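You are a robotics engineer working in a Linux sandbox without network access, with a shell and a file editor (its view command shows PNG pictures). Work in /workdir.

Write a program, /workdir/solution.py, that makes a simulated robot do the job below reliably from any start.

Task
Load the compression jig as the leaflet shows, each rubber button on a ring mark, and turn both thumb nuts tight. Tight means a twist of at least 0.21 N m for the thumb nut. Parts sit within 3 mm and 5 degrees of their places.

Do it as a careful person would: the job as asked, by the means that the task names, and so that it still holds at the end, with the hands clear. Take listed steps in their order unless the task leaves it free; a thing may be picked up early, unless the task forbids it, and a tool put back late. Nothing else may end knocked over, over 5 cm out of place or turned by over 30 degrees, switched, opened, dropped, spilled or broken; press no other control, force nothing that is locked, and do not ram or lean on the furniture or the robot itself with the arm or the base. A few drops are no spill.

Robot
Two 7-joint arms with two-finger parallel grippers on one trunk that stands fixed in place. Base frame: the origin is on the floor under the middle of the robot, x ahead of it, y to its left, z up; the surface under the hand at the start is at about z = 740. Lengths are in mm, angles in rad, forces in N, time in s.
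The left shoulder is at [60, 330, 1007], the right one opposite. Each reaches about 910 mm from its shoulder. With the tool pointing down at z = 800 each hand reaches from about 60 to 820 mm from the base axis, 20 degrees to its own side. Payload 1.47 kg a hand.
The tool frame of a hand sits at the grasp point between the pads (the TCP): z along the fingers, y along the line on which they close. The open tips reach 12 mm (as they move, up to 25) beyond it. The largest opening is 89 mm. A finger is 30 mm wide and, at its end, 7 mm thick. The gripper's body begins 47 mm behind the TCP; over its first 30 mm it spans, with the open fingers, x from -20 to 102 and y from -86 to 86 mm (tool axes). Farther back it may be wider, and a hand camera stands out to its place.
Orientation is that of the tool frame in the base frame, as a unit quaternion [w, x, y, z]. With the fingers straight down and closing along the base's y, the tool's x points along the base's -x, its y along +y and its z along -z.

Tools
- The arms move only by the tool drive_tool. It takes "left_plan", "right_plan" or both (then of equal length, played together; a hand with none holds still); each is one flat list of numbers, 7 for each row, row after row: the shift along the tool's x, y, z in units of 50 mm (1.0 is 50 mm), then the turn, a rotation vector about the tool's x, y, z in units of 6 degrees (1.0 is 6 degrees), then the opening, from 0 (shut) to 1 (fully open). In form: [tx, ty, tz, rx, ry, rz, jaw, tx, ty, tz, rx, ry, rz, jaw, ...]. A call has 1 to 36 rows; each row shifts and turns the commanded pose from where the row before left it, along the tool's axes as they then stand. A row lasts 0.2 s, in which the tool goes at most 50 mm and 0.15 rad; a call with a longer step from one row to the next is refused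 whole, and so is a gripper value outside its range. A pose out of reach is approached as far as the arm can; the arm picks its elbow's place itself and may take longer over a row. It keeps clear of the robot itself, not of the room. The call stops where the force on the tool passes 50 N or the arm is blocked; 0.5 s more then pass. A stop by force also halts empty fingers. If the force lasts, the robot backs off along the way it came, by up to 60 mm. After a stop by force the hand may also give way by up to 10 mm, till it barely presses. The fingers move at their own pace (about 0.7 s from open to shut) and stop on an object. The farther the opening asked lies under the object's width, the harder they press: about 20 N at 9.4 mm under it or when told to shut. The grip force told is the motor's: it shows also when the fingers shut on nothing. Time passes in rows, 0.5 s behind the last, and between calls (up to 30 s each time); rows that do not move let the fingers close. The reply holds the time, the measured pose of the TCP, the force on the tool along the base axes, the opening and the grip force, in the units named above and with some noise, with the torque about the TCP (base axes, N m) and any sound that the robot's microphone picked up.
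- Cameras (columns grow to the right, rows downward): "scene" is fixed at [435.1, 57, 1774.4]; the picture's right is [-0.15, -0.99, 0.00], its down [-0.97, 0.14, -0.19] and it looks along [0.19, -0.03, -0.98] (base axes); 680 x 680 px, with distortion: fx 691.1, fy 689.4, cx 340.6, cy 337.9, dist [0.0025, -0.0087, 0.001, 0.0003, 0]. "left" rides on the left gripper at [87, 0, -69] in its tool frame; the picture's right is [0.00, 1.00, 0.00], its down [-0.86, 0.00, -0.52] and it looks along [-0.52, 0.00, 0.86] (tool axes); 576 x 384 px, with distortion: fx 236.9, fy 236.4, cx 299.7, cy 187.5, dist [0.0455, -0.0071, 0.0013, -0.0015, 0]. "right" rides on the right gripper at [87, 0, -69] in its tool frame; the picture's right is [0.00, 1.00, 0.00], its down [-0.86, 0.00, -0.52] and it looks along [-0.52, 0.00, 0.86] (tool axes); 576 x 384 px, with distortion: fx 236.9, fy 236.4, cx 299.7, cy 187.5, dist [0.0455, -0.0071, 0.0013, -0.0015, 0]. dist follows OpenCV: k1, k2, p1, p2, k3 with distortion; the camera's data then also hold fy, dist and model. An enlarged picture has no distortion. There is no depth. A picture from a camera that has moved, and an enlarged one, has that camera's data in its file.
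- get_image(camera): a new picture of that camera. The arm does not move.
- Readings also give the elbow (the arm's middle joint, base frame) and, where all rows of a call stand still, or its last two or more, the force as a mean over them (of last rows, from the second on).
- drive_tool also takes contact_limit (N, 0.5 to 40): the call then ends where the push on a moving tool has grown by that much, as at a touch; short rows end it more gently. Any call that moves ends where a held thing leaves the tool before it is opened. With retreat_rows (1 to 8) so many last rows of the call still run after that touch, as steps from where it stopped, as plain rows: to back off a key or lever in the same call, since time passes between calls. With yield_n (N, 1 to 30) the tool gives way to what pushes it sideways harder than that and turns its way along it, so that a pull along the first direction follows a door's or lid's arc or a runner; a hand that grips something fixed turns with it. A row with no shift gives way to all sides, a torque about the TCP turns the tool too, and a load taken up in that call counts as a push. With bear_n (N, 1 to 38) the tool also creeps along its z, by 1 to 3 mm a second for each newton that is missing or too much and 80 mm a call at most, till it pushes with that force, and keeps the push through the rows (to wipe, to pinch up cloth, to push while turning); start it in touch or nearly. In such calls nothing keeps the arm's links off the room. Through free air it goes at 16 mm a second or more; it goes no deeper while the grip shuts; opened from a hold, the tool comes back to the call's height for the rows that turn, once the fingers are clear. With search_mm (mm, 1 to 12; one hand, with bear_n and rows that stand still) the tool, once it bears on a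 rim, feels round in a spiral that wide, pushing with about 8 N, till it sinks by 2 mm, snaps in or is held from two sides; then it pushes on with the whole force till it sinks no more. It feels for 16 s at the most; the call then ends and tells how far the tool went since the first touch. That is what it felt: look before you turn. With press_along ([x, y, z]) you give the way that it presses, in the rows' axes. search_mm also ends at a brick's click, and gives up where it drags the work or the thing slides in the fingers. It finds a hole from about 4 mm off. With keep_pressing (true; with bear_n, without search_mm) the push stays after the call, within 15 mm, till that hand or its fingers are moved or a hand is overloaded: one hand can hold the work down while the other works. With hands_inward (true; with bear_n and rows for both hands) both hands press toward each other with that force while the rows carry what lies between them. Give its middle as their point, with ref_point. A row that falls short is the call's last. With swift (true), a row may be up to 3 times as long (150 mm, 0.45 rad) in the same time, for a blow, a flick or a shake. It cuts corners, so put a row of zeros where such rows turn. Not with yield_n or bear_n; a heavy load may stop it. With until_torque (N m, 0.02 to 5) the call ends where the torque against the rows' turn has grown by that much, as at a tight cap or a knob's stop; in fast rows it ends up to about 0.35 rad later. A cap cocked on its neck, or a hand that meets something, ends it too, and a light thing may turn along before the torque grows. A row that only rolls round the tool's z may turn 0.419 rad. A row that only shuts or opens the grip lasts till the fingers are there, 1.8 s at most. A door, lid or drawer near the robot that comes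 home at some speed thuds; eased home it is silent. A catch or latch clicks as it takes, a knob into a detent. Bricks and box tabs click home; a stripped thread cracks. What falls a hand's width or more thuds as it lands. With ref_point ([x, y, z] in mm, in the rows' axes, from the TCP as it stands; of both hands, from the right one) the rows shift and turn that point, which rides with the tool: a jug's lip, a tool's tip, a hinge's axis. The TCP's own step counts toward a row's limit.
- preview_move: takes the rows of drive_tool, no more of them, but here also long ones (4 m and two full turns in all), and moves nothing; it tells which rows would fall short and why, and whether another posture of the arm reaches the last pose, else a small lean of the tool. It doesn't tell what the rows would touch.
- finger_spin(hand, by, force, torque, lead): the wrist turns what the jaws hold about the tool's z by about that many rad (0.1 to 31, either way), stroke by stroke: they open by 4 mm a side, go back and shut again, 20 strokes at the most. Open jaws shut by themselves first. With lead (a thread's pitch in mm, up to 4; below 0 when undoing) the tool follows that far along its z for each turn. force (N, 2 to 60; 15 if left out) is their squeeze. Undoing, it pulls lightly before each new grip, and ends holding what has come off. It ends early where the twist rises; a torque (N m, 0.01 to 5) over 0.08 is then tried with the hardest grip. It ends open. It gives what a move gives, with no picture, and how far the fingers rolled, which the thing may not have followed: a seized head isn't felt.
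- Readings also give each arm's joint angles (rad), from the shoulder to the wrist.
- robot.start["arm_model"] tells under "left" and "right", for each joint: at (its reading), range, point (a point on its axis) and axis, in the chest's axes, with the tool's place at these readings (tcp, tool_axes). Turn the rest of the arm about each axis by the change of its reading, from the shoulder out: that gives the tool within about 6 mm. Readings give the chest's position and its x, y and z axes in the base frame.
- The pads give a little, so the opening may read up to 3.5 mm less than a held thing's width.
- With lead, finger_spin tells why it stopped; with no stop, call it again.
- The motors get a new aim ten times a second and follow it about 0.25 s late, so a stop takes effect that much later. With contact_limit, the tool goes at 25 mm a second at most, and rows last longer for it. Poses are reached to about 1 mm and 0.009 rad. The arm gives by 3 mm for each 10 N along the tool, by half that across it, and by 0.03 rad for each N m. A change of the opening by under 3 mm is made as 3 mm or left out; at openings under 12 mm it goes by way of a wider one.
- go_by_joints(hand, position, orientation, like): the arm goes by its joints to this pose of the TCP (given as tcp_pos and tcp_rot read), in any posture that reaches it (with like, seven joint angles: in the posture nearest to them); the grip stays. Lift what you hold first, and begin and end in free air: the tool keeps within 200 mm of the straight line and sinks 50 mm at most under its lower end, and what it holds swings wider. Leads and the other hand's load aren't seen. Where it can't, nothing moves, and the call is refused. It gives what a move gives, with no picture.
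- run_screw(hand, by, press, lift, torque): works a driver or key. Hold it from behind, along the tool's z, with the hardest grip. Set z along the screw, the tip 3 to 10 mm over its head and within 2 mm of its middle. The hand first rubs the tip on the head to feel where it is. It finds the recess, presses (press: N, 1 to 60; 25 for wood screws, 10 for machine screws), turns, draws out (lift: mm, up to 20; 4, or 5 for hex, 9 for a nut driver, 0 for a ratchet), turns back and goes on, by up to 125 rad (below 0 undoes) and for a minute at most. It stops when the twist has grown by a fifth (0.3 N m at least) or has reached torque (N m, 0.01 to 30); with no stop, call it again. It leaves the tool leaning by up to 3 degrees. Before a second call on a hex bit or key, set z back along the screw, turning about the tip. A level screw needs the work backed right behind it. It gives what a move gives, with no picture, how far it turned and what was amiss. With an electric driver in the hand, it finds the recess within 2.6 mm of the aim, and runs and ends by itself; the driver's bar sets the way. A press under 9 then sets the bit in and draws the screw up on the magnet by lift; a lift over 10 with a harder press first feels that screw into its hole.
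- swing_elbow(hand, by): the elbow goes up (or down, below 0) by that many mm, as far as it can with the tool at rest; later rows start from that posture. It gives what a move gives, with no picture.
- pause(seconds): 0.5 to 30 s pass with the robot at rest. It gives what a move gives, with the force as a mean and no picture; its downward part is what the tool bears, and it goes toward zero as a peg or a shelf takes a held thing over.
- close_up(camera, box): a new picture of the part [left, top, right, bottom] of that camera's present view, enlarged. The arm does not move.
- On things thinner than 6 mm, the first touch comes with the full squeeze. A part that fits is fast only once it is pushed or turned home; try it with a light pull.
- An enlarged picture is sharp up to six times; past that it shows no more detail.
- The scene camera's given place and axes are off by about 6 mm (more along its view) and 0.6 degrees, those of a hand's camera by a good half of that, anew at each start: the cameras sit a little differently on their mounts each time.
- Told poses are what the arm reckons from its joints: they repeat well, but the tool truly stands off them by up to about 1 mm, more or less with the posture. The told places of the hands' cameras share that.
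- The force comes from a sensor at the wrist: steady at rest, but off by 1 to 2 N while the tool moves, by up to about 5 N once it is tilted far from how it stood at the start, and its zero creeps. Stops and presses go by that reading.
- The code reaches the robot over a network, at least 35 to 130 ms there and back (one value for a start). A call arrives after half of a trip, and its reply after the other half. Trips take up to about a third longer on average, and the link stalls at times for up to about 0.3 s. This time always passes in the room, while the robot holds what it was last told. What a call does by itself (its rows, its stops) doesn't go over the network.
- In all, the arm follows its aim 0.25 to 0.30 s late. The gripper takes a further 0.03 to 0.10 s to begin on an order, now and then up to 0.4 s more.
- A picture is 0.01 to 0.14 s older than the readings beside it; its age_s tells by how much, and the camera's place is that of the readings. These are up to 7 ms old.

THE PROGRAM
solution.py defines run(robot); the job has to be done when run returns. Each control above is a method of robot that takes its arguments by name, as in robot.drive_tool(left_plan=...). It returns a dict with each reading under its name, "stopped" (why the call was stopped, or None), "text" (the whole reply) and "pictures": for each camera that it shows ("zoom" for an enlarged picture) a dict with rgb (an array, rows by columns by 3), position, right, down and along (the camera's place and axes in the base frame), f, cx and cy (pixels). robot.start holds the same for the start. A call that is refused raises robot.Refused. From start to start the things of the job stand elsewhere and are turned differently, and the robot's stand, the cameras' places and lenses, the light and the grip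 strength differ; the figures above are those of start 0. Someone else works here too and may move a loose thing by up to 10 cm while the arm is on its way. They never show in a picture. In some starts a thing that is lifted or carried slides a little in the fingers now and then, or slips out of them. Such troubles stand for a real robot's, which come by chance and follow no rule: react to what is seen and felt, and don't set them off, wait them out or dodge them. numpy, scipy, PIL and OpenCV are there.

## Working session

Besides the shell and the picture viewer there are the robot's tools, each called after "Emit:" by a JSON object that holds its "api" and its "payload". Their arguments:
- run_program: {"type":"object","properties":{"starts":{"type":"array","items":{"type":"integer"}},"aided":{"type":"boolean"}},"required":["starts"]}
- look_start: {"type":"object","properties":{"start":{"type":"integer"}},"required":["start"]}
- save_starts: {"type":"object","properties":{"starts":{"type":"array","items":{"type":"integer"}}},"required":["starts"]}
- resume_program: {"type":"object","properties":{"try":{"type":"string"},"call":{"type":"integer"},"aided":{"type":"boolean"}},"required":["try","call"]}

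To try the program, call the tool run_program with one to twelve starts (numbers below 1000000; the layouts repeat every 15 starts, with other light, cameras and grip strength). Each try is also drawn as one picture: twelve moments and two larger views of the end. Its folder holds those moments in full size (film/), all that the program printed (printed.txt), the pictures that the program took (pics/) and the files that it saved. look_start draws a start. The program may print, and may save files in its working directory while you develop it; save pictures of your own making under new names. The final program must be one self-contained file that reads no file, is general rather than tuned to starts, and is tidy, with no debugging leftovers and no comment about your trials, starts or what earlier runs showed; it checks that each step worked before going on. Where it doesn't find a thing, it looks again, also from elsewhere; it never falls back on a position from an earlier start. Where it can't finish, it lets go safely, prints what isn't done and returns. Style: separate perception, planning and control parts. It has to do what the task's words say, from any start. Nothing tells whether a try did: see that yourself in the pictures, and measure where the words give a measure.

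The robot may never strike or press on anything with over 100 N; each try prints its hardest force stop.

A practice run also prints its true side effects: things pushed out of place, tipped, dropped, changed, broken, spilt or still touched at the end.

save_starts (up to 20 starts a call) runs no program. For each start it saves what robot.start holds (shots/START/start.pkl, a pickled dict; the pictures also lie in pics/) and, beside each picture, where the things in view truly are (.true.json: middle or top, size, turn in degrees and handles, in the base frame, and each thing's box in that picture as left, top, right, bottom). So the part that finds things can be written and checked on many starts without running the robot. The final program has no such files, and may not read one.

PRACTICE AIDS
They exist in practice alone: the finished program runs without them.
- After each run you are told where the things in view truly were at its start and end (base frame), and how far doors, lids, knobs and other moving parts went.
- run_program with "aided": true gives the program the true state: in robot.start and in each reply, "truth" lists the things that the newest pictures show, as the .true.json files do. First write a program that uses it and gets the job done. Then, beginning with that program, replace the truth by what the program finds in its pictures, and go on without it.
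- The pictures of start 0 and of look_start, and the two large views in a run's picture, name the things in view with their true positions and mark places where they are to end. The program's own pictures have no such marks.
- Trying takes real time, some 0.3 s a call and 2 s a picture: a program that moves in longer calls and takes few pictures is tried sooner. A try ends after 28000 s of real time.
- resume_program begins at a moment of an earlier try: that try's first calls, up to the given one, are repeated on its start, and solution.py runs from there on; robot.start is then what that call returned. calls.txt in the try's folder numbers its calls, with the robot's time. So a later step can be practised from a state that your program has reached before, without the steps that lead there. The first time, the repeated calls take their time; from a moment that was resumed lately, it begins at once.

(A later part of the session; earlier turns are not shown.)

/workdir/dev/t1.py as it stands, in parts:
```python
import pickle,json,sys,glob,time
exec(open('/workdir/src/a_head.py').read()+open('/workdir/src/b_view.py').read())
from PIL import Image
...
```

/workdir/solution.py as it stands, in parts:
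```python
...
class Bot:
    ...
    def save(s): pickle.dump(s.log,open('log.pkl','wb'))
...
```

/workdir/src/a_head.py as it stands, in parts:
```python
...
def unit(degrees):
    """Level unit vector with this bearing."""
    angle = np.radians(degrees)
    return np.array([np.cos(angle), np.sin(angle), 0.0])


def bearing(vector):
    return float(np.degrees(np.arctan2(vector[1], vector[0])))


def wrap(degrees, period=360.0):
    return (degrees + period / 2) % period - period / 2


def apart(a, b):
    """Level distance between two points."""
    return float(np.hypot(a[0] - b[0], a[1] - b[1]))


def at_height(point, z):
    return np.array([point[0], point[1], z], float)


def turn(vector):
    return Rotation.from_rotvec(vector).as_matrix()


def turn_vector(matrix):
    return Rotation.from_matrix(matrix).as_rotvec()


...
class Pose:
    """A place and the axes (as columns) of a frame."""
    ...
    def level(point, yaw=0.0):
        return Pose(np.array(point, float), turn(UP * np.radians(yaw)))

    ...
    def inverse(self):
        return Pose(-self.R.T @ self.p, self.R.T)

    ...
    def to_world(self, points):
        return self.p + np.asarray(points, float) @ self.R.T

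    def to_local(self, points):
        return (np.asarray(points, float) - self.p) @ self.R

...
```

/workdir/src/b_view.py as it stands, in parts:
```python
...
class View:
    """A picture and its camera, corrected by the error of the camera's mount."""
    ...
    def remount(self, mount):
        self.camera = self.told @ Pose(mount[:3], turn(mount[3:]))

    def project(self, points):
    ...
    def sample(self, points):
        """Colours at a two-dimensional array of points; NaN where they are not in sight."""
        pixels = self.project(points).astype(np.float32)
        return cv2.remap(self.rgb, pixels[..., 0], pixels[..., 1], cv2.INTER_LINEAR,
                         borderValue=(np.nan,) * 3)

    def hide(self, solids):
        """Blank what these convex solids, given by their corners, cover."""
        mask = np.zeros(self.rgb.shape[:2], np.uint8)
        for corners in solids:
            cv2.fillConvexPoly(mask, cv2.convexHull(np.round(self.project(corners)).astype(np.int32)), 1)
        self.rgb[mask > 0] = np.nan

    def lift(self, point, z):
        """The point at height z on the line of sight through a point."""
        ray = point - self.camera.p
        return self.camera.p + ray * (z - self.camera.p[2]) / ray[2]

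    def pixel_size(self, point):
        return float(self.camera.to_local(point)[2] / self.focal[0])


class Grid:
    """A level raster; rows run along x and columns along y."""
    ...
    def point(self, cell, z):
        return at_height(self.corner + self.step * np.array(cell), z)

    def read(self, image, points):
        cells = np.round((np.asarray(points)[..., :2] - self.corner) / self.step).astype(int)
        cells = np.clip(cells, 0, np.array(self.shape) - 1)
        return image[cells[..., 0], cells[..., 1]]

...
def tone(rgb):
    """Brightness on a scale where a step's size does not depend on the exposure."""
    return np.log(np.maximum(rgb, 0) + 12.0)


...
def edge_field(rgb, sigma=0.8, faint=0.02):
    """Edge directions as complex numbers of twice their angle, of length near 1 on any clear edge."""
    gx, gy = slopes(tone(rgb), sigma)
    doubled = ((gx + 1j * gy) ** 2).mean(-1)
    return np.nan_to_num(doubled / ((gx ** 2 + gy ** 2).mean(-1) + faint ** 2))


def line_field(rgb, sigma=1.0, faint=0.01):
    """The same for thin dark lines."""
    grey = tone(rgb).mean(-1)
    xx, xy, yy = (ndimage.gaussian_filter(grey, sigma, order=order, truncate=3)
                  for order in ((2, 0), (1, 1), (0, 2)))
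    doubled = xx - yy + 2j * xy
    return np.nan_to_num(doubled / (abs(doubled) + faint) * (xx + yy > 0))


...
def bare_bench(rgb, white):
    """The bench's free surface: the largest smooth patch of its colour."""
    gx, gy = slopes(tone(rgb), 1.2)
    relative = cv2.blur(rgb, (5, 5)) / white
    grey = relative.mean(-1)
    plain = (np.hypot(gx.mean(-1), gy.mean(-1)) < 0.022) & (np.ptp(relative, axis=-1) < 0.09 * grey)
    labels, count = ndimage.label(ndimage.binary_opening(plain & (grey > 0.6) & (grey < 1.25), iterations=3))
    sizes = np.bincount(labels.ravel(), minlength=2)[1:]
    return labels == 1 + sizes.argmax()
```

View /workdir/pics/a.png

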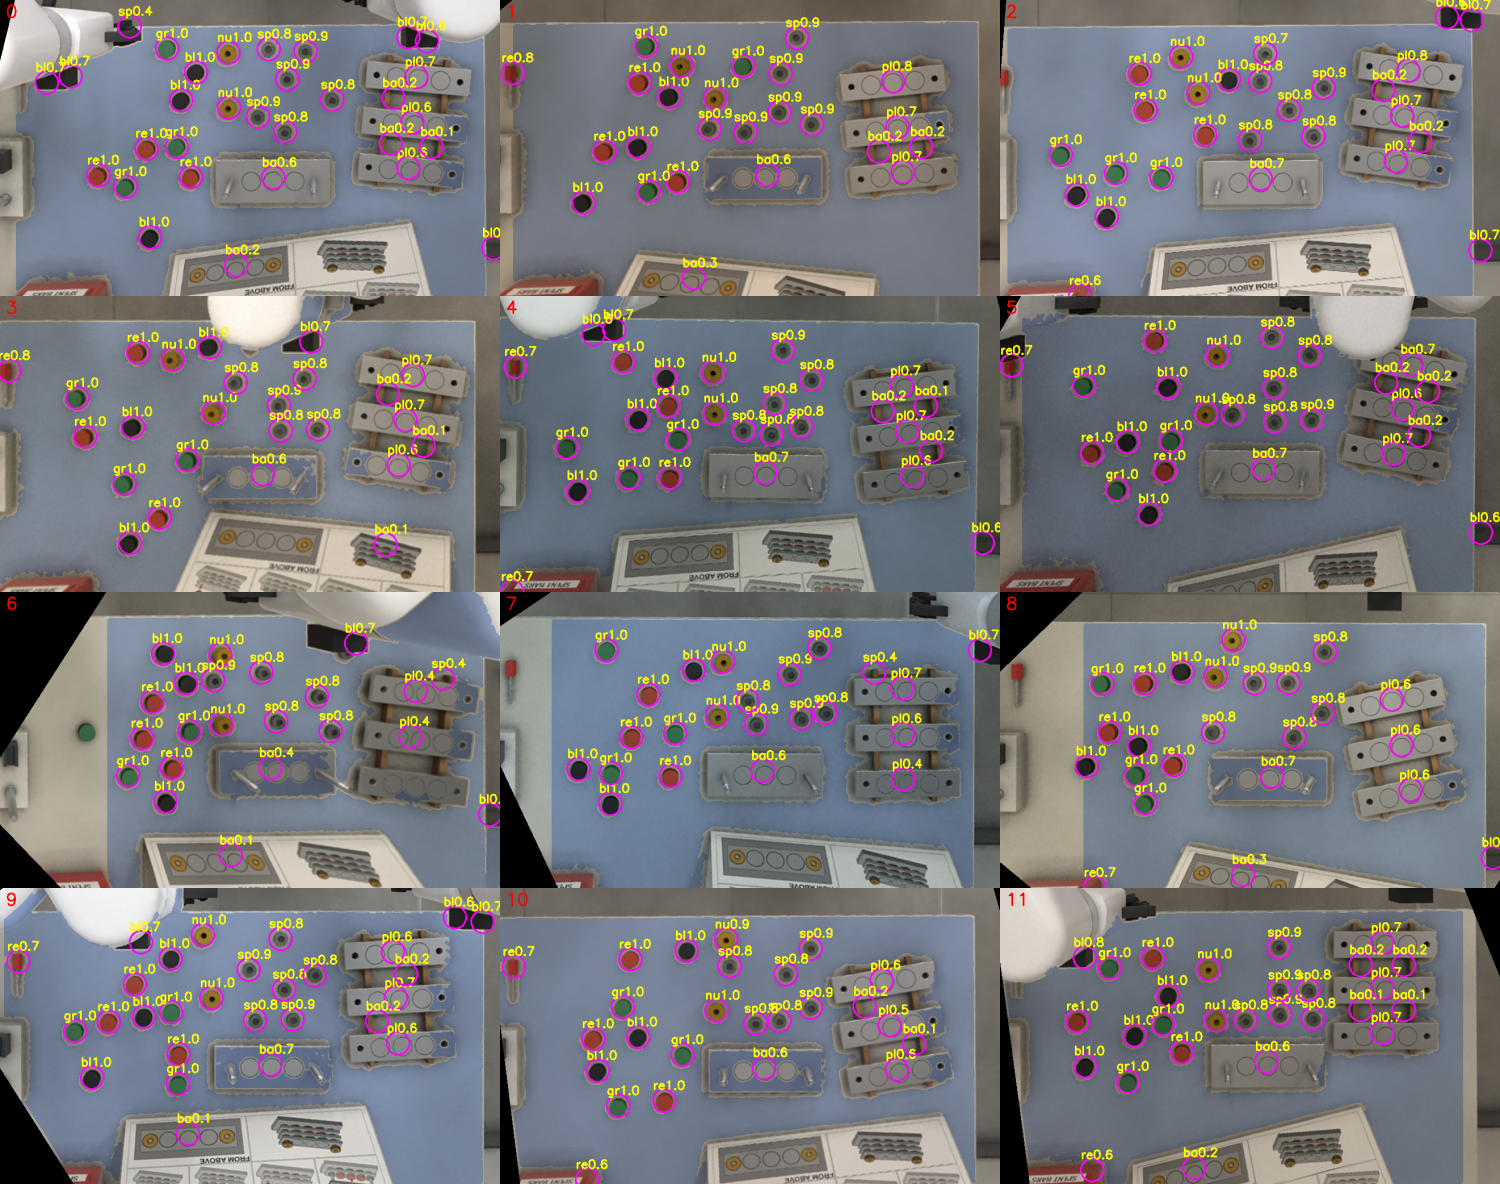

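```bash
cd /workdir/src; python3 - <<'EOF'
s=open('b_view.py').read()
s=s.replace('''    return np.nan_to_num(doubled / ((gx ** 2 + gy ** 2).mean(-1) + faint ** 2))''','''    return np.nan_to_num(doubled) / np.nan_to_num((gx ** 2 + gy ** 2).mean(-1) + faint ** 2, nan=1.0)''')
s=s.replace('''    doubled = xx - yy + 2j * xy
    return np.nan_to_num(doubled / (abs(doubled) + faint) * (xx + yy > 0))''','''    doubled = np.nan_to_num(xx - yy + 2j * xy)
    return doubled / (abs(doubled) + faint) * (xx + yy > 0)''')
s=s.replace("relative = cv2.blur(rgb, (5, 5)) / white","relative = cv2.blur(np.nan_to_num(rgb), (5, 5)) / white")
open('b_view.py','w').write(s)
EOF
cat > c_fit.py <<'EOF'
@dataclass(frozen=True)
class Circle:
    """A circle on a part's top: a drawn "line", the "rim" of a face or a "bore" in it."""
    along: float
    radius: float
    look: str


MARK_CIRCLES = tuple(Circle(mark, MARK_RADIUS, "line") for mark in MARKS)
PLATE_CIRCLES = MARK_CIRCLES + tuple(Circle(stud, PLATE_BORE, "bore") for stud in STUDS)


def face_circles(kind):
    shape = SHAPES[kind]
    rim = (Circle(0.0, shape.face, "rim"),)
    return rim + (Circle(0.0, shape.bore, "bore"),) if shape.bore else rim


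def arc(centre, radius, first=0.0, last=360.0, count=72):
    return np.asarray(centre, float) + radius * np.array([unit(a) for a in np.linspace(first, last, count)])


def match_outline(view, middle, curves, reach, step, field_of=edge_field):
    """Slide curves (point lists round the level middle) to where the picture's edges follow them.

    Returns the middle's best place and the score there.
    """
    flat = [np.array([view.lift(point, middle[2]) for point in curve]) - middle for curve in curves]
    size = max(abs(curve[:, :2]).max() for curve in flat) + 4 * step
    half = int(np.ceil(size / step))
    kernel = np.zeros((2 * half + 1,) * 2, complex)
    for curve in flat:
        tangents = np.gradient(curve[:, 0] + 1j * curve[:, 1])
        cells = np.round(curve[:, :2] / step).astype(int) + half
        np.add.at(kernel, tuple(cells.T), -(tangents / abs(tangents)) ** 2 / sum(map(len, flat)))
    grid = Grid(middle, (half + int(reach / step)) * step, step)
    edges = field_of(view.sample(grid.points(middle[2])))
    score = sum(cv2.matchTemplate(part(edges).astype(np.float32), part(kernel).astype(np.float32), cv2.TM_CCORR)
                for part in (np.real, np.imag))
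    score = ndimage.gaussian_filter(score, 0.8)
    cell = np.unravel_index(score.argmax(), score.shape)
    return grid.point(np.add(cell, half), middle[2]), float(score[cell])


def trace_circle(view, pose, circle, span, count=60):
    """Lines of sight (camera axes) to a circle's points, and the share of it that is in sight."""
    pixel = view.pixel_size(pose.along(circle.along))
    step = pixel / 2
    offsets = np.arange(-span - 3 * pixel, span + 3 * pixel, step)
    offsets = offsets[::-1] if circle.look == "bore" else offsets
    spokes = arc(np.zeros(3), 1.0, 0, 360, 3 * count + 1)[:-1]
    points = pose.to_world([circle.along, 0, 0] + spokes[:, None] * (circle.radius + offsets)[:, None])
    profile = tone(view.sample(points)).reshape(count, 3, -1, 3).mean(1)
    if circle.look == "line":
        width = max(0.3, 0.8 * pixel) / step
        response = ndimage.gaussian_filter1d(profile.mean(-1), width, axis=1, order=2, truncate=3) * width ** 2
    else:
        response = np.linalg.norm(ndimage.gaussian_filter1d(profile, 2.0, axis=1, order=1, truncate=3), axis=-1)
    inside = abs(offsets) <= span
    seen = np.isfinite(response[:, inside]).all(1)
    if not seen.any():
        return np.zeros((0, 3)), 0.0
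    noise = np.percentile(abs(response[seen][:, inside]), 20)
    rays = []
    for spoke in np.flatnonzero(seen):
        line = np.nan_to_num(response[spoke])
        least = max(0.04, 0.9 * line[inside].max()) if circle.look == "line" else \
            max(0.003, min(3.0 * noise, 0.9 * line[inside].max()), 0.15 * line[inside].max())
        tops = np.flatnonzero(inside[1:-1] & (line[1:-1] > least) & (line[1:-1] >= line[:-2]) & (line[1:-1] > line[2:]))
        if len(tops):
            before, top, after = line[tops[0]:tops[0] + 3]
            part = 0.5 * (before - after) / (before - 2 * top + after)
            row = points[3 * spoke + 1, tops[0] + 1:tops[0] + 3]
            rays.append(view.camera.to_local(row[0] + part * (row[1] - row[0])))
    return np.reshape(rays, (-1, 3)), float(seen.mean())


def circle_misses(camera, pose, circle, rays):
    """How far outside the circle each line of sight meets its plane."""
    eye = pose.to_local(camera.p)
    rays = rays @ camera.R.T @ pose.R
    hits = eye - rays * (eye[2] / rays[:, 2:])
    return np.hypot(hits[:, 0] - circle.along, hits[:, 1]) - circle.radius


def fit_circles(view, guess, circles, freedom, spans=(1.5, 0.7)):
    """Refine a pose by its circles; freedom is the spread of x, y, z and of the turns about them.

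    Returns the pose and the share of the circles' length that agrees with it.
    """
    spread = np.concatenate([freedom[:3], np.radians(freedom[3:])])
    scale = max(0.08, 0.3 * view.pixel_size(guess.p))

    def posed(x):
        change = x * spread
        return Pose(guess.p + change[:3], turn(change[3:]) @ guess.R)

    def misses(x):
        return np.concatenate([circle_misses(view.camera, posed(x), circle, rays) for circle, rays in traced])

    def cost(x):
        scaled = misses(x) / scale
        return np.concatenate([0.5 * np.sign(scaled) * np.sqrt(np.log1p(scaled ** 2)), x])

    x = np.zeros(6)
    for span in spans:
        traced = [(circle, trace_circle(view, posed(x), circle, max(span, 5 * scale))[0]) for circle in circles]
        if sum(len(rays) for _, rays in traced) < 12:
            return guess, 0.0
        x = least_squares(cost, x, diff_step=1e-4, max_nfev=40).x
    return posed(x), float((abs(misses(x)) < 2.5 * scale).sum() / (60 * len(circles)))


def locate_marks(view, guess, reach, turns=(0.0,), freedom=(3, 3, 3, 0, 0, 3), circles=MARK_CIRCLES):
    """The pose of the base's or a plate's top from its ring marks, sought round a guess."""
    step = max(0.35, 0.8 * view.pixel_size(guess.p))
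    tries = []
    for angle in turns:
        pose = Pose(guess.p, turn(UP * np.radians(angle)) @ guess.R)
        curves = [pose.to_world(arc([mark, 0, 0], MARK_RADIUS, count=120)) for mark in MARKS]
        middle, score = match_outline(view, pose.p, curves, reach, step, line_field)
        tries.append((score, Pose(middle, pose.R)))
    best = max(tries, key=lambda entry: entry[0])[1]
    return fit_circles(view, best, circles, np.array(freedom, float), (2.2, 1.2, 0.7))


def locate_stud(view, guess, shank, reach=2.5):
    """The middle of a stud's end, by its chamfer and by the sides of this length of its shank."""
    away = bearing(guess - view.camera.p)
    curves = [arc(guess, STUD_RADIUS - 1.04), arc(guess - UP, STUD_RADIUS - 0.04)]
    curves += [guess + STUD_RADIUS * unit(away + side) - UP * np.linspace(1, shank, 24)[:, None] for side in (-90, 90)]
    step = max(0.08, view.pixel_size(guess))
    return match_outline(view, guess, curves, reach, step, lambda rgb: edge_field(rgb, 1.0, 0.012))


def locate_round_part(view, kind, guess, reach, freedom):
    """The pose of a round part's top face, sought round a guess, and how well it fits."""
    shape = SHAPES[kind]
    away = bearing(guess.p - view.camera.p)
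    curves = [guess.to_world(arc(np.zeros(3), circle.radius)) for circle in face_circles(kind)]
    if not shape.bore:
        curves.append(arc(guess.p - guess.R[:, 2] * shape.height, shape.radius, away + 100, away + 260, 32))
    middle, _ = match_outline(view, guess.p, curves, reach, max(0.25, 0.8 * view.pixel_size(guess.p)))
    return fit_circles(view, Pose(middle, guess.R), face_circles(kind), np.array(freedom, float))


def calibrate_mount(sightings):
    """The error of a hand camera's mount and the base's pose, from (view, pose) sightings of its marks."""
    traced = [(view, circle, trace_circle(view, pose, circle, 1.0)[0])
              for view, pose in sightings for circle in MARK_CIRCLES]
    start = sightings[0][1]
    spread = np.array([5, 5, 6, 0.007, 0.007, 0.007, 50, 50, 0.7, 20])

    def unpack(x):
        x = x * spread
        return x[:6], Pose.level(at_height(start.p, TABLE + BASE_SIZE[2]) + x[6:9], start.yaw + x[9])

    def misses(x):
        mount, base = unpack(x)
        lens = Pose(mount[:3], turn(mount[3:]))
        return np.concatenate([circle_misses(view.told @ lens, base, circle, rays) for view, circle, rays in traced])

    x = least_squares(lambda x: np.concatenate([misses(x), x]), np.zeros(10), loss="soft_l1").x
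    return (*unpack(x), float(np.median(abs(misses(x)))))


EOF
cat > d_plan.py <<'EOF'
# ---------------------------------------------------------------------------
# Planning
# ---------------------------------------------------------------------------

SHOULDERS = {"left": np.array([60.0, 330.0, 1007.0]), "right": np.array([60.0, -330.0, 1007.0])}
ARM_SPAN = 649.0                        # shoulder to wrist, stretched
WRIST_BACK, WRIST_ASIDE = 247.0, 76.0   # the wrist's place, seen from the TCP
WIDE_OPEN = 89.0
FINGER_WIDTH = 30.0
CAMERA_AT = np.array([87.0, 0.0, -69.0])
CAMERA_SLANT = 31.2                     # of its view against the fingers


@dataclass(frozen=True, eq=False)
class Stance:
    """A tool pose with the jaws level: the camera's side faces the heading, and the fingers lean that way."""
    p: np.ndarray
    heading: float
    lean: float

    @property
    def pose(self):
        ahead, lean = unit(self.heading), np.radians(self.lean)
        x = ahead * np.cos(lean) + UP * np.sin(lean)
        z = ahead * np.sin(lean) - UP * np.cos(lean)
        return Pose(self.p, np.column_stack([x, unit(self.heading - 90), z]))

    def shifted(self, shift):
        return replace(self, p=self.p + shift)

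    def toward(self, other, share):
        return Stance(*(a + share * (b - a) for a, b in
                        ((self.p, other.p), (self.heading, other.heading), (self.lean, other.lean))))


def outward(side, point):
    """The bearing of a point from a shoulder."""
    return bearing(point - SHOULDERS[side])


def reach_margin(side, stance):
    """How far the arm is from being stretched."""
    axis = stance.pose.R[:, 2]
    line = stance.p - WRIST_BACK * axis - SHOULDERS[side]
    along = line @ axis
    return ARM_SPAN - float(np.hypot(np.linalg.norm(line - along * axis) - WRIST_ASIDE, along))


def within_reach(side, stance, margin=5.0):
    """The stance, drawn toward the shoulder as far as the arm needs."""
    while reach_margin(side, stance) < margin and apart(stance.p, SHOULDERS[side]) > 300:
        stance = stance.shifted(-2.0 * unit(outward(side, stance.p)))
    return stance


def tip_length(opening):
    """How far the fingers reach beyond the TCP; they swing on links."""
    return 25.1 - 56.0 + np.sqrt(56.0 ** 2 - ((opening - 17.0) / 2) ** 2)


def hand_boxes(opening):
    """The hand as boxes (low corner, high corner) in the tool's frame."""
    tip, gap = tip_length(opening), opening / 2
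    finger = [((-15, gap, tip - 44), (15, gap + 7, tip)),
              ((-10, gap, tip - 44), (10, gap + 14, tip - 7)),
              ((-15, gap, -36), (15, gap + 30, tip - 40)),
              ((-15, gap, -80), (15, gap + 52, -30))]
    mirrored = [((x0, -y1, z0), (x1, -y0, z1)) for (x0, y0, z0), (x1, y1, z1) in finger]
    body = [((-22, -50, -80), (22, 50, -47)), ((-38, -52, -200), (38, 52, -80)),
            ((-58, -18, -124), (-30, 18, -80)), ((30, -16, -130), (112, 16, -65))]
    return np.array(finger + mirrored + body, float)


def finger_solids(tool, opening, margin):
    """Corners of the fingers and their links, as they stand before the hand's camera."""
    tip, gap = tip_length(opening), opening / 2 - margin
    wide = 15.0 + margin
    outlines = [[(gap, tip + margin), (gap + 7 + 2 * margin, tip + margin), (gap, tip - 44), (gap + 9, tip - 44)],
                [(gap + 5, tip - 7), (gap + 15 + 2 * margin, tip - 7), (gap, -45), (gap + 19 + 2 * margin, tip - 42)],
                [(gap, tip - 42), (gap + 19 + 2 * margin, tip - 40), (gap + 56, -45), (gap - 2, -45)]]
    return [tool.to_world([(x, sign * y, z) for x in (-half, half) for y, z in outline])
            for outline, half in zip(outlines, (wide, wide - 4, wide)) for sign in (-1, 1)]


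def column(point, radius, low, high):
    """Points on an upright cylinder."""
    levels = np.linspace(low, high, int((high - low) / 6) + 2)
    return np.concatenate([arc(at_height(point, z), radius, count=int(radius) + 5) for z in levels])


def slab(pose, size):
    """Points on the top and the sides of a box whose top's middle has this pose."""
    x, y = (np.linspace(-side / 2, side / 2, int(side / 7) + 2) for side in size[:2])
    top = np.array([(a, b, 0.0) for a in x for b in y])
    rim = top[(abs(top[:, 0]) == x[-1]) | (abs(top[:, 1]) == y[-1])]
    return pose.to_world(np.concatenate([top] + [rim - UP * z for z in np.arange(7.0, size[2], 7.0)]))


def thing_points(thing):
    if thing.kind == "plate":
        return slab(thing.pose, (*PLATE_SIZE[:2], thing.p[2] - TABLE))
    shape = SHAPES[thing.kind]
    return column(thing.p, shape.radius, thing.p[2] - shape.height + 3, thing.p[2])


def clearance(stance, boxes, points):
    """The least distance from the points to boxes in the tool's frame."""
    if not len(points):
        return np.inf
    local = stance.pose.to_local(points)[:, None]
    outside = np.maximum(np.maximum(boxes[:, 0] - local, local - boxes[:, 1]), 0)
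    return float(np.sqrt((outside ** 2).sum(-1).min()))


def near(points, place, radius=150.0):
    return points[np.hypot(*(points[:, :2] - place[:2]).T) < radius]


def grasp_stance(kind, top, heading, lean):
    """Where the tool holds a part whose top's middle is at top."""
    tool = Stance(np.zeros(3), heading, lean).pose
    slope = np.sin(np.radians(lean))
    if kind == "plate":
        width, aside, depth = PLATE_SIZE[1], 0.0, PLATE_SIZE[2] + 1.0
    else:
        shape = SHAPES[kind]
        width, aside = 2 * shape.radius, min(7.0, 0.35 * lean)
        depth = shape.height - (4.0 if kind == "nut" else 1.6) - (FINGER_WIDTH / 2 - aside) * slope
    return Stance(top - UP * depth + aside * tool.R[:, 0] - tip_length(width) * tool.R[:, 2], heading, lean)


def grip_width(kind):
    return PLATE_SIZE[1] if kind == "plate" else 2 * SHAPES[kind].radius


def camera_stance(side, target, heading, lean, distance, slant=CAMERA_SLANT - 8.0):
    """A stance from which the hand's camera sees the target, clear of the fingers."""
    axes = Stance(np.zeros(3), heading, lean).pose.R
    sight = np.array([-np.sin(np.radians(slant)), 0.0, np.cos(np.radians(slant))])
    return within_reach(side, Stance(target - axes @ (CAMERA_AT + distance * sight), heading, lean), 10.0)


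def route(side, start, goal, boxes, points, lowest):
    """Stances from start to goal, no higher than lowest (the TCP's height) and the things under way need."""
    count = int(max(apart(start.p, goal.p) / 14, abs(goal.heading - start.heading) / 4,
                    abs(goal.lean - start.lean) / 4)) + 2
    way = [start.toward(goal, share) for share in np.linspace(0, 1, count)]
    heights = []
    for stance in way:
        around = near(points, stance.p, 190)
        z = lowest
        while z < TABLE + 260 and clearance(within_reach(side, replace(stance, p=at_height(stance.p, z))),
                                            boxes, around) < 16:
            z += 8
        heights.append(z)
    heights = ndimage.maximum_filter1d(np.array(heights), 5, mode="nearest")
    heights[0], heights[-1] = max(heights[0], start.p[2]), max(heights[-1], goal.p[2])
    steps = abs(np.arange(count)[:, None] - np.arange(count))
    heights = (heights - 14.0 * steps).max(1)
    heights = np.minimum(np.maximum.accumulate(heights), np.maximum.accumulate(heights[::-1])[::-1])
    return [within_reach(side, replace(stance, p=at_height(stance.p, z))) for stance, z in zip(way, heights)] + [goal]


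EOF
cat > e_ctrl.py <<'EOF'
# ---------------------------------------------------------------------------
# Control
# ---------------------------------------------------------------------------

class Setback(Exception):
    """A step did not work out; the job looks again and retries."""


class Link:
    """The robot, with its newest readings."""

    def __init__(self, robot):
        self.robot = robot
        self.readings = robot.start

    def call(self, name, **arguments):
        reply = getattr(self.robot, name)(**arguments)
        if "left_tcp_pos" in reply:
            self.readings = reply
        return reply

    def drive(self, plans, **options):
        """Play rows for one hand or both; tells whether they ran to their end."""
        length = max(map(len, plans.values()))
        for first in range(0, length, 36):
            chunks = {}
            for side, rows in plans.items():
                padded = rows + [[0.0] * 6 + rows[-1][6:]] * (length - len(rows))
                chunks[side + "_plan"] = [float(value) for row in padded[first:first + 36] for value in row]
            reply = self.call("drive_tool", **chunks, **options)
            if reply["stopped"] or any("out of reach" in key for key in reply):
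                return False
        return True

    def picture(self, camera):
        return self.call("get_image", camera=camera)["pictures"][camera]

    def close_up(self, camera, whole, points):
        """An enlarged picture of the points, given a view of the camera's whole picture."""
        pixels = whole.project(points)
        size = np.array(whole.rgb.shape[1::-1], float)
        half = size * np.clip((np.ptp(pixels, axis=0) / size).max(), 1 / 6, 1.0) / 2
        middle = np.clip((pixels.min(0) + pixels.max(0)) / 2, half, size - half)
        box = np.clip([*(middle - half), *(middle + half)], 0, [*size, *size])
        return self.call("close_up", camera=camera, box=[float(value) for value in box])["pictures"]["zoom"]


class Hand:
    """One arm with its gripper and its camera."""

    def __init__(self, link, side):
        self.link, self.side = link, side
        self.opening = WIDE_OPEN
        self.mount = np.zeros(6)
        self.calibrated = False
        self.start_picture = link.readings["pictures"][side]
        self.lens = self.pose.inverse() @ View(self.start_picture).told

    def reading(self, name):
        return self.link.readings[f"{self.side}_{name}"]

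    @property
    def pose(self):
        w, x, y, z = self.reading("tcp_rot")
        return Pose(np.array(self.reading("tcp_pos"), float), Rotation.from_quat([x, y, z, w]).as_matrix())

    @property
    def stance(self):
        """The present stance, its heading counted the way the wrist is wound."""
        pose = self.pose
        wound = np.degrees(self.reading("joint angles")[6]) * (1 if self.side == "left" else -1)
        rough = outward(self.side, pose.p) + wound
        heading = rough + wrap(bearing(pose.R[:, 1]) + 90 - rough)
        return Stance(pose.p, heading, float(np.degrees(np.arcsin(pose.R[2, 0]))))

    @property
    def width(self):
        return self.reading("gripper_width")

    @property
    def force(self):
        return np.array(self.reading("force"), float)

    def rows(self, stances, step):
        """Rows that lead from the present pose through the stances, at most step mm each."""
        way = [self.stance] + list(stances)
        lengths = [max(np.linalg.norm(b.p - a.p) / step, np.hypot(b.heading - a.heading, b.lean - a.lean) / 7.5, 1e-6)
                   for a, b in zip(way, way[1:])]
        marks = np.concatenate([[0], np.cumsum(lengths)])
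        rows, last = [], self.pose
        for mark in np.linspace(0, marks[-1], int(np.ceil(marks[-1])) + 1)[1:]:
            leg = min(np.searchsorted(marks, mark) - 1, len(lengths) - 1)
            pose = way[leg].toward(way[leg + 1], (mark - marks[leg]) / lengths[leg]).pose
            change = last.inverse() @ pose
            rows.append([*(change.p / 50), *(np.degrees(turn_vector(change.R)) / 6), self.opening / WIDE_OPEN])
            last = pose
        return rows

    def shift_rows(self, shift, step):
        count = int(np.ceil(np.linalg.norm(shift) / step)) or 1
        return [[*(self.pose.R.T @ shift / count / 50), 0, 0, 0, self.opening / WIDE_OPEN]] * count

    def follow(self, stances, step=42.0, **options):
        return self.link.drive({self.side: self.rows(stances, step)}, **options)

    def shift(self, shift, step=20.0, **options):
        return self.link.drive({self.side: self.shift_rows(np.asarray(shift, float), step)}, **options)

    def settle(self, stance, within=0.3, turns=False):
        """Go to a stance nearby and take out what the arm misses it by."""
        goal = stance.pose
        for _ in range(4):
            pose = self.pose
            askew = np.degrees(np.linalg.norm(turn_vector(goal.R @ pose.R.T))) > (0.17 if turns else 0.8)
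            if askew:
                self.follow([stance], 10.0)
            elif np.linalg.norm(goal.p - pose.p) > within:
                self.shift(goal.p - pose.p, 10.0)
            else:
                return

    def set_opening(self, opening):
        self.opening = opening
        self.link.drive({self.side: [[0.0] * 6 + [opening / WIDE_OPEN]]})

    def look(self, points=None):
        """A view from the hand's camera with the fingers blanked; enlarged round the points, if given."""
        if points is None:
            view = View(self.link.picture(self.side), self.mount)
        else:
            whole = View(self.start_picture)
            whole.told = self.pose @ self.lens
            whole.remount(self.mount)
            view = View(self.link.close_up(self.side, whole, points), self.mount)
        view.hide(finger_solids(self.pose, self.width, 1.2 if self.calibrated else 5.0))
        return view


EOF
cd ../dev; cat > dbg.py <<'EOF'


# ---- practice-only logging ----
import pickle as _pk, time as _time
np.set_printoptions(precision=2,suppress=True,linewidth=200)
_LOG=[];_N=[0]
_call0=Link.call
def _call(self,name,**a):
    r=_call0(self,name,**a);_N[0]+=1
    if 'left_tcp_pos' in r and name not in('get_image','close_up'):
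        sides=[k[:-5] for k in a if k.endswith('_plan')] or ([a['hand']] if 'hand' in a else ['left','right'])
        extra={k[:50]:str(v)[:230] for k,v in r.items() if k not in('text','pictures','truth','arm_model','time','stopped') and not k.startswith(('left_','right_','chest')) and 'joints allow' not in k}
        for h in sides:
            n=len(a.get(h+'_plan',[]))//7
            print('  #%d %s %s t%.0f n%d'%(_N[0],name[:5],h[0],r['time'],n),np.array(r[h+'_tcp_pos']),'F',r[h+'_force'],'T',r[h+'_wrist_torque'],'w',r[h+'_gripper_width'],r[h+'_finger_force'],'j4,7',r[h+'_joint angles'][3],r[h+'_joint angles'][6],{k:v for k,v in a.items() if not k.endswith('_plan')} or '',extra or '')
    return r
Link.call=_call
_look0=Hand.look
def _look(self,*a,**k):
    v=_look0(self,*a,**k)
    _LOG.append(dict(n=_N[0],side=self.side,rgb=np.nan_to_num(v.rgb).astype(np.uint8),hid=np.packbits(np.isnan(v.rgb[...,0])),told=(v.told.p,v.told.R),focal=v.focal,centre=v.centre,dist=v.dist,mount=self.mount,tool=(self.pose.p,self.pose.R),width=self.width))
    print('  #%d look %s f%.0f'%(_N[0],self.side[0],v.focal[0]))
    return v
Hand.look=_look
_run0=run
def run(robot):
    try: _run0(robot)
    finally: _pk.dump(_LOG,open('log.pkl','wb'))
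EOF
cat > off.py <<'EOF'
import pickle,glob,json,sys,time
from PIL import Image
exec(compile(''.join(open(f).read() for f in sorted(glob.glob('/workdir/src/*.py'))),'sol','exec'))
np.set_printoptions(precision=2,suppress=True,linewidth=200)
def load(run):
    out={}
    for l in pickle.load(open(f'/workdir/runs/{run}/log.pkl','rb')):
        v=View.__new__(View);v.rgb=l['rgb'].astype(np.float32);h,w=v.rgb.shape[:2]
        v.rgb[np.unpackbits(l['hid']).reshape(h,w)>0]=np.nan
        v.told=Pose(*l['told']);v.focal=l['focal'];v.centre=l['centre'];v.dist=l['dist'];v.remount(l['mount'])
        v.tool=Pose(*l['tool']);v.width=l['width'];v.side=l['side'];v.mount=l['mount'];out[l['n']]=v
    return out
def img(v):
    im=v.rgb.copy();im[np.isnan(im[...,0])]=(60,0,90);return im.astype(np.uint8)
def draw(im,v,pts,col=(255,0,0)):
    for u in v.project(pts): cv2.circle(im,(int(u[0]*16),int(u[1]*16)),8,col,-1,cv2.LINE_AA,4)
def sheet(ims,cols=3,name='a',w=500):
    ims=[cv2.resize(i,(w,int(w*i.shape[0]/i.shape[1])),interpolation=cv2.INTER_AREA) for i in ims]
    h=max(i.shape[0] for i in ims);ims=[np.pad(i,((0,h-i.shape[0]),(0,0),(0,0))) for i in ims]
    while len(ims)%cols: ims.append(ims[0]*0)
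    Image.fromarray(np.vstack([np.hstack(ims[k:k+cols]) for k in range(0,len(ims),cols)])).save(f'/workdir/pics/{name}.png')
def label(im,t): cv2.putText(im,str(t),(4,20),0,.6,(255,255,0),2);return im
EOF
cat > e5.py <<'EOF'
def run(robot):
    link=Link(robot);H={s:Hand(link,s) for s in('left','right')};L,R=H['left'],H['right']
    def park(h): h.follow([replace(h.stance,p=at_height(h.pose.p,max(900,h.pose.p[2]))),Stance(np.array([330,430 if h.side=='left' else -430,930.]),-60 if h.side=='left' else 60,0)])
    park(L)
    base={}
    for h in (R,L):
        jig=Pose.level([758,-15,756],90);S=[]
        az=outward(h.side,jig.p);sg=1 if h is R else -1
        for dh,lean in((85,5),(20,25),(-60,10)):
            st=camera_stance(h.side,jig.p,az+sg*dh,lean,215);print('stance',st.p,st.heading)
            h.follow([st]);v=h.look()
            p,q=locate_marks(v,jig,20,(-3,0,3),(5,5,8,0,0,3));print(p.p,p.yaw,q);S.append((v,p))
        h.mount,base[h.side],e=calibrate_mount(S);h.calibrated=True
        print('MOUNT',h.side,h.mount[:3],h.mount[3:]*1000,base[h.side].p,base[h.side].yaw,e)
        park(h)
    def pick(h,kind,xy,heading,lean):
        top=at_height(xy,TABLE+SHAPES[kind].height);w=grip_width(kind);h.opening=w+14
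        st=grasp_stance(kind,top,heading,lean);h.follow([replace(h.stance,p=at_height(h.pose.p,max(h.pose.p[2],st.p[2]+100))),st.shifted(UP*100),st.shifted(UP*45)])
        v=h.look();p,q=locate_round_part(v,kind,Pose(top),10,(3,3,.3,0,0,0));print('seen',kind,p.p,q)
        st=grasp_stance(kind,at_height(p.p,top[2]),heading,lean)
        h.follow([st.shifted(UP*22)]);h.shift(st.p-h.pose.p,3,contact_limit=5);h.set_opening(0)
        held=h.pose.inverse()@Pose(at_height(p.p,top[2]))
        h.shift(UP*40)
        g=h.pose@held;v=h.look(column(g.p,17,g.p[2]-12,g.p[2]));p,q=locate_round_part(v,kind,g,4,(3,3,1,0,0,0));print('held',p.p-g.p,q)
        return h.pose.inverse()@p
    def carry(h,held,top,heading,lean):
        st=Stance(np.zeros(3),heading,lean);st=st.shifted(top-(st.pose@held).p);return st
    for h,xy,k in((L,(674,47),1),(R,(672,-48),0)):
        heading=outward(h.side,np.array([*xy,0.]))
        held=pick(h,'spacer',xy,heading,22)
        stud=base[h.side].along(STUDS[k],STUD_LENGTH)
        st=carry(h,held,stud+UP*(9.4+8)-unit(heading)*24,heading,22)
        h.follow([replace(h.stance,p=at_height(h.pose.p,st.p[2])),st],30)
        g=h.pose@held
        v=h.look(np.r_[column(g.p,14,g.p[2]-10,g.p[2]),column(stud,9,stud[2]-20,stud[2])])
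        s,q=locate_stud(v,stud,15);print('stud',s-stud,q)
        st=carry(h,held,s+UP*(9.4+4),heading,22);h.settle(st)
        h.look(column((h.pose@held).p,17,stud[2],stud[2]+13))
        h.shift(-UP*12,1,contact_limit=4)
        h.shift(-UP*61,5,contact_limit=6)
        h.set_opening(36);h.shift(UP*90)
        h.look()
        if h is L:
            held=pick(h,'spacer',(682,-4),-40,12)
            st=carry(h,held,np.array([560,120,749.4+1]),-40,12);h.follow([st.shifted(UP*40),st.shifted(UP*10)]);h.shift(st.p-h.pose.p,3,contact_limit=4);h.set_opening(36);h.shift(UP*50)
        else:
            held=pick(h,'nut',(652,-105),40,0)
            st=carry(h,held,np.array([570,-45,757+1]),40,0);h.follow([st.shifted(UP*40),st.shifted(UP*10)]);h.shift(st.p-h.pose.p,3,contact_limit=4);h.set_opening(42);h.shift(UP*50)
        park(h)
    # drag
    S={}
    for h,k,hd in((L,1,-35),(R,0,35)):
        c=base[h.side].along(STUDS[k],38);t=Stance(np.zeros(3),hd,22).pose;h.opening=26
        S[h.side]=Stance(c-tip_length(10)*t.R[:,2]+4*t.R[:,0],hd,22);print(reach_margin(h.side,S[h.side].shifted(UP*55)))
        h.follow([S[h.side].shifted(UP*55)]);h.shift(-UP*55,5,contact_limit=6)
    for h in(L,R): h.opening=0
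    link.drive({s:[[0.]*7] for s in H})
    for k in range(2): link.drive({s:H[s].shift_rows(np.array([-22.5,0,0]),3) for s in H})
    for h in(L,R): h.opening=26
    link.drive({s:[[0.]*6+[26/89]] for s in H})
    link.drive({s:H[s].shift_rows(UP*55,20) for s in H})
    park(L);park(R)
EOF
cat ../src/*.py e5.py dbg.py > ../solution.py
```

```text
(no output)
```

Emit:
{"api": "run_program", "payload": {"starts": [4], "aided": true}}

```text
start 4: the program ran to its end; ended at 147 s after 88 calls; force stops 0; side effects: none; picture: runs/011_start4/film.png
truly, at the start (base frame, mm): jig base middle [758.0, -15.0, 785.0], turned -90.0 degrees; rubber button middle [592.0, -194.0, 746.0], turned -93.0 degrees; rubber button middle [665.0, -241.0, 746.0], turned -90.0 degrees; rubber button middle [794.0, -347.0, 746.0], turned -121.0 degrees; spacer ring middle [674.0, 47.0, 745.0], turned -84.0 degrees; spacer ring middle [592.0, 64.0, 745.0], turned -87.0 degrees; steel plate middle [600.0, 223.0, 758.0], turned -82.0 degrees; rubber button middle [641.0, -188.0, 746.0], turned -103.0 degrees; rubber button middle [563.0, -269.0, 746.0], turned -125.0 degrees; rubber button middle [769.0, -184.0, 746.0], turned -80.0 degrees; spacer ring middle [540.0, 13.0, 745.0], turned -80.0 degrees; spacer ring middle [635.0, -1.0, 745.0], turned -88.0 degrees; steel plate middle [679.0, 233.0, 758.0], turned -82.0 degrees; rubber button middle [717.0, -368.0, 746.0], turned -109.0 degrees; rubber button middle [700.0, -170.0, 746.0], turned -97.0 degrees; rubber button middle [769.0, -257.0, 746.0], turned -108.0 degrees
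truly, at the end (base frame, mm): jig base middle [717.0, -13.0, 785.0], turned -92.0 degrees; rubber button middle [592.0, -194.0, 746.0], turned -93.0 degrees; rubber button middle [665.0, -241.0, 746.0], turned -90.0 degrees; rubber button middle [794.0, -347.0, 746.0], turned -121.0 degrees; spacer ring middle [719.0, 60.0, 761.0], turned -91.0 degrees; spacer ring middle [592.0, 64.0, 745.0], turned -87.0 degrees; steel plate middle [600.0, 223.0, 758.0], turned -82.0 degrees; rubber button middle [641.0, -188.0, 746.0], turned -103.0 degrees; rubber button middle [563.0, -269.0, 746.0], turned -125.0 degrees; rubber button middle [769.0, -184.0, 746.0], turned -80.0 degrees; spacer ring middle [540.0, 13.0, 745.0], turned -80.0 degrees; spacer ring middle [635.0, -1.0, 745.0], turned -88.0 degrees; steel plate middle [679.0, 233.0, 758.0], turned -82.0 degrees; rubber button middle [717.0, -368.0, 746.0], turned -109.0 degrees; rubber button middle [700.0, -170.0, 746.0], turned -97.0 degrees; rubber button middle [769.0, -257.0, 746.0], turned -108.0 degrees
 1.36  0.17] 0.4583333333333333
  #73 drive r t109 n4 [571.3 -46.2 780.2] F [0.2, 0.1, -0.4] T [-0.01, 0.02, 0.0] w 29.6 28.1 j4,7 1.696 -0.677  
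  #74 drive r t110 n4 [571.2 -45.1 770.1] F [0.3, 0.1, -0.6] T [-0.01, 0.04, 0.0] w 29.6 27.9 j4,7 1.696 -0.681 {'contact_limit': 4} 
  #75 drive r t111 n1 [571.2 -45.1 770.3] F [0.3, 0.2, 0.1] T [-0.02, 0.05, 0.0] w 41.6 0.1 j4,7 1.696 -0.681  
  #76 drive r t113 n3 [570.7 -45.1 820.7] F [0.2, 0.4, 0.1] T [-0.03, 0.03, 0.0] w 41.6 0.2 j4,7 1.688 -0.651  
  #77 drive r t116 n13 [ 328.5 -429.9  929.3] F [0.3, -0.4, 0.1] T [0.05, 0.05, 0.0] w 41.6 0.0 j4,7 2.683 -1.717  
61.7742815441934
  #78 drive l t120 n14 [755.1  64.1 873.3] F [0.6, 0.2, 0.1] T [0.0, 0.08, -0.03] w 26.0 0.1 j4,7 1.208 0.159  
  #79 drive l t124 n11 [754.7  62.4 819.6] F [0.4, 0.3, 0.3] T [-0.01, 0.06, -0.03] w 26.0 0.0 j4,7 1.227 0.19 {'contact_limit': 6} 
71.26578591471377
  #80 drive r t128 n14 [752.  -89.4 873.8] F [0.1, 0.1, 0.2] T [-0.01, 0.03, 0.01] w 25.6 0.1 j4,7 1.316 0.024  
  #81 drive r t132 n11 [751.6 -88.4 818.3] F [0.4, 0.2, 0.4] T [-0.02, 0.08, 0.01] w 25.6 0.0 j4,7 1.335 0.059 {'contact_limit': 6} 
  #82 drive l t132 n1 [753.6  60.5 819.3] F [-1.6, -1.9, 0.5] T [0.0, 0.11, -0.04] w 9.7 27.2 j4,7 1.227 0.188  
  #82 drive r t132 n1 [752.6 -90.7 817.6] F [1.6, -2.0, 0.2] T [-0.05, 0.07, -0.01] w 9.7 27.9 j4,7 1.335 0.066  
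  #83 drive l t135 n8 [735.3  63.1 819.1] F [4.1, -1.2, 0.1] T [-0.04, -0.06, -0.05] w 9.7 27.5 j4,7 1.36 0.258  
  #83 drive r t135 n8 [730.5 -88.5 816.8] F [5.1, 1.4, 0.3] T [-0.01, 0.04, -0.04] w 9.7 28.0 j4,7 1.463 0.117  
  #84 drive l t137 n8 [714.   63.5 818.5] F [5.4, -0.9, 0.3] T [-0.02, -0.06, 0.01] w 9.7 28.4 j4,7 1.477 0.321  
  #84 drive r t137 n8 [708.1 -88.6 816.7] F [4.0, 1.4, 0.2] T [-0.02, -0.01, -0.01] w 9.7 27.6 j4,7 1.578 0.164  
  #85 drive l t138 n1 [714.1  63.5 818.4] F [0.3, 0.2, 0.4] T [0.01, 0.05, -0.03] w 26.5 0.0 j4,7 1.475 0.321  
  #85 drive r t138 n1 [707.1 -89.  818.9] F [0.4, 0.2, 0.3] T [-0.03, 0.08, 0.01] w 26.5 0.1 j4,7 1.583 0.164  
  #86 drive l t140 n3 [710.7  62.8 873.8] F [0.3, 0.0, 0.2] T [0.04, 0.04, -0.01] w 26.5 0.1 j4,7 1.466 0.284  
  #86 drive r t140 n3 [707.  -90.  873.4] F [0.1, 0.1, 0.1] T [0.0, 0.03, 0.0] w 26.5 0.2 j4,7 1.569 0.129  
  #87 drive l t144 n14 [331.8 430.1 929.5] F [0.6, 0.0, 0.2] T [0.0, 0.08, -0.01] w 26.5 0.1 j4,7 2.608 -0.6  
  #88 drive r t147 n13 [ 329.2 -429.6  929.1] F [0.2, 0.2, 0.1] T [-0.02, 0.03, 0.0] w 26.5 0.2 j4,7 2.642 -0.731
```

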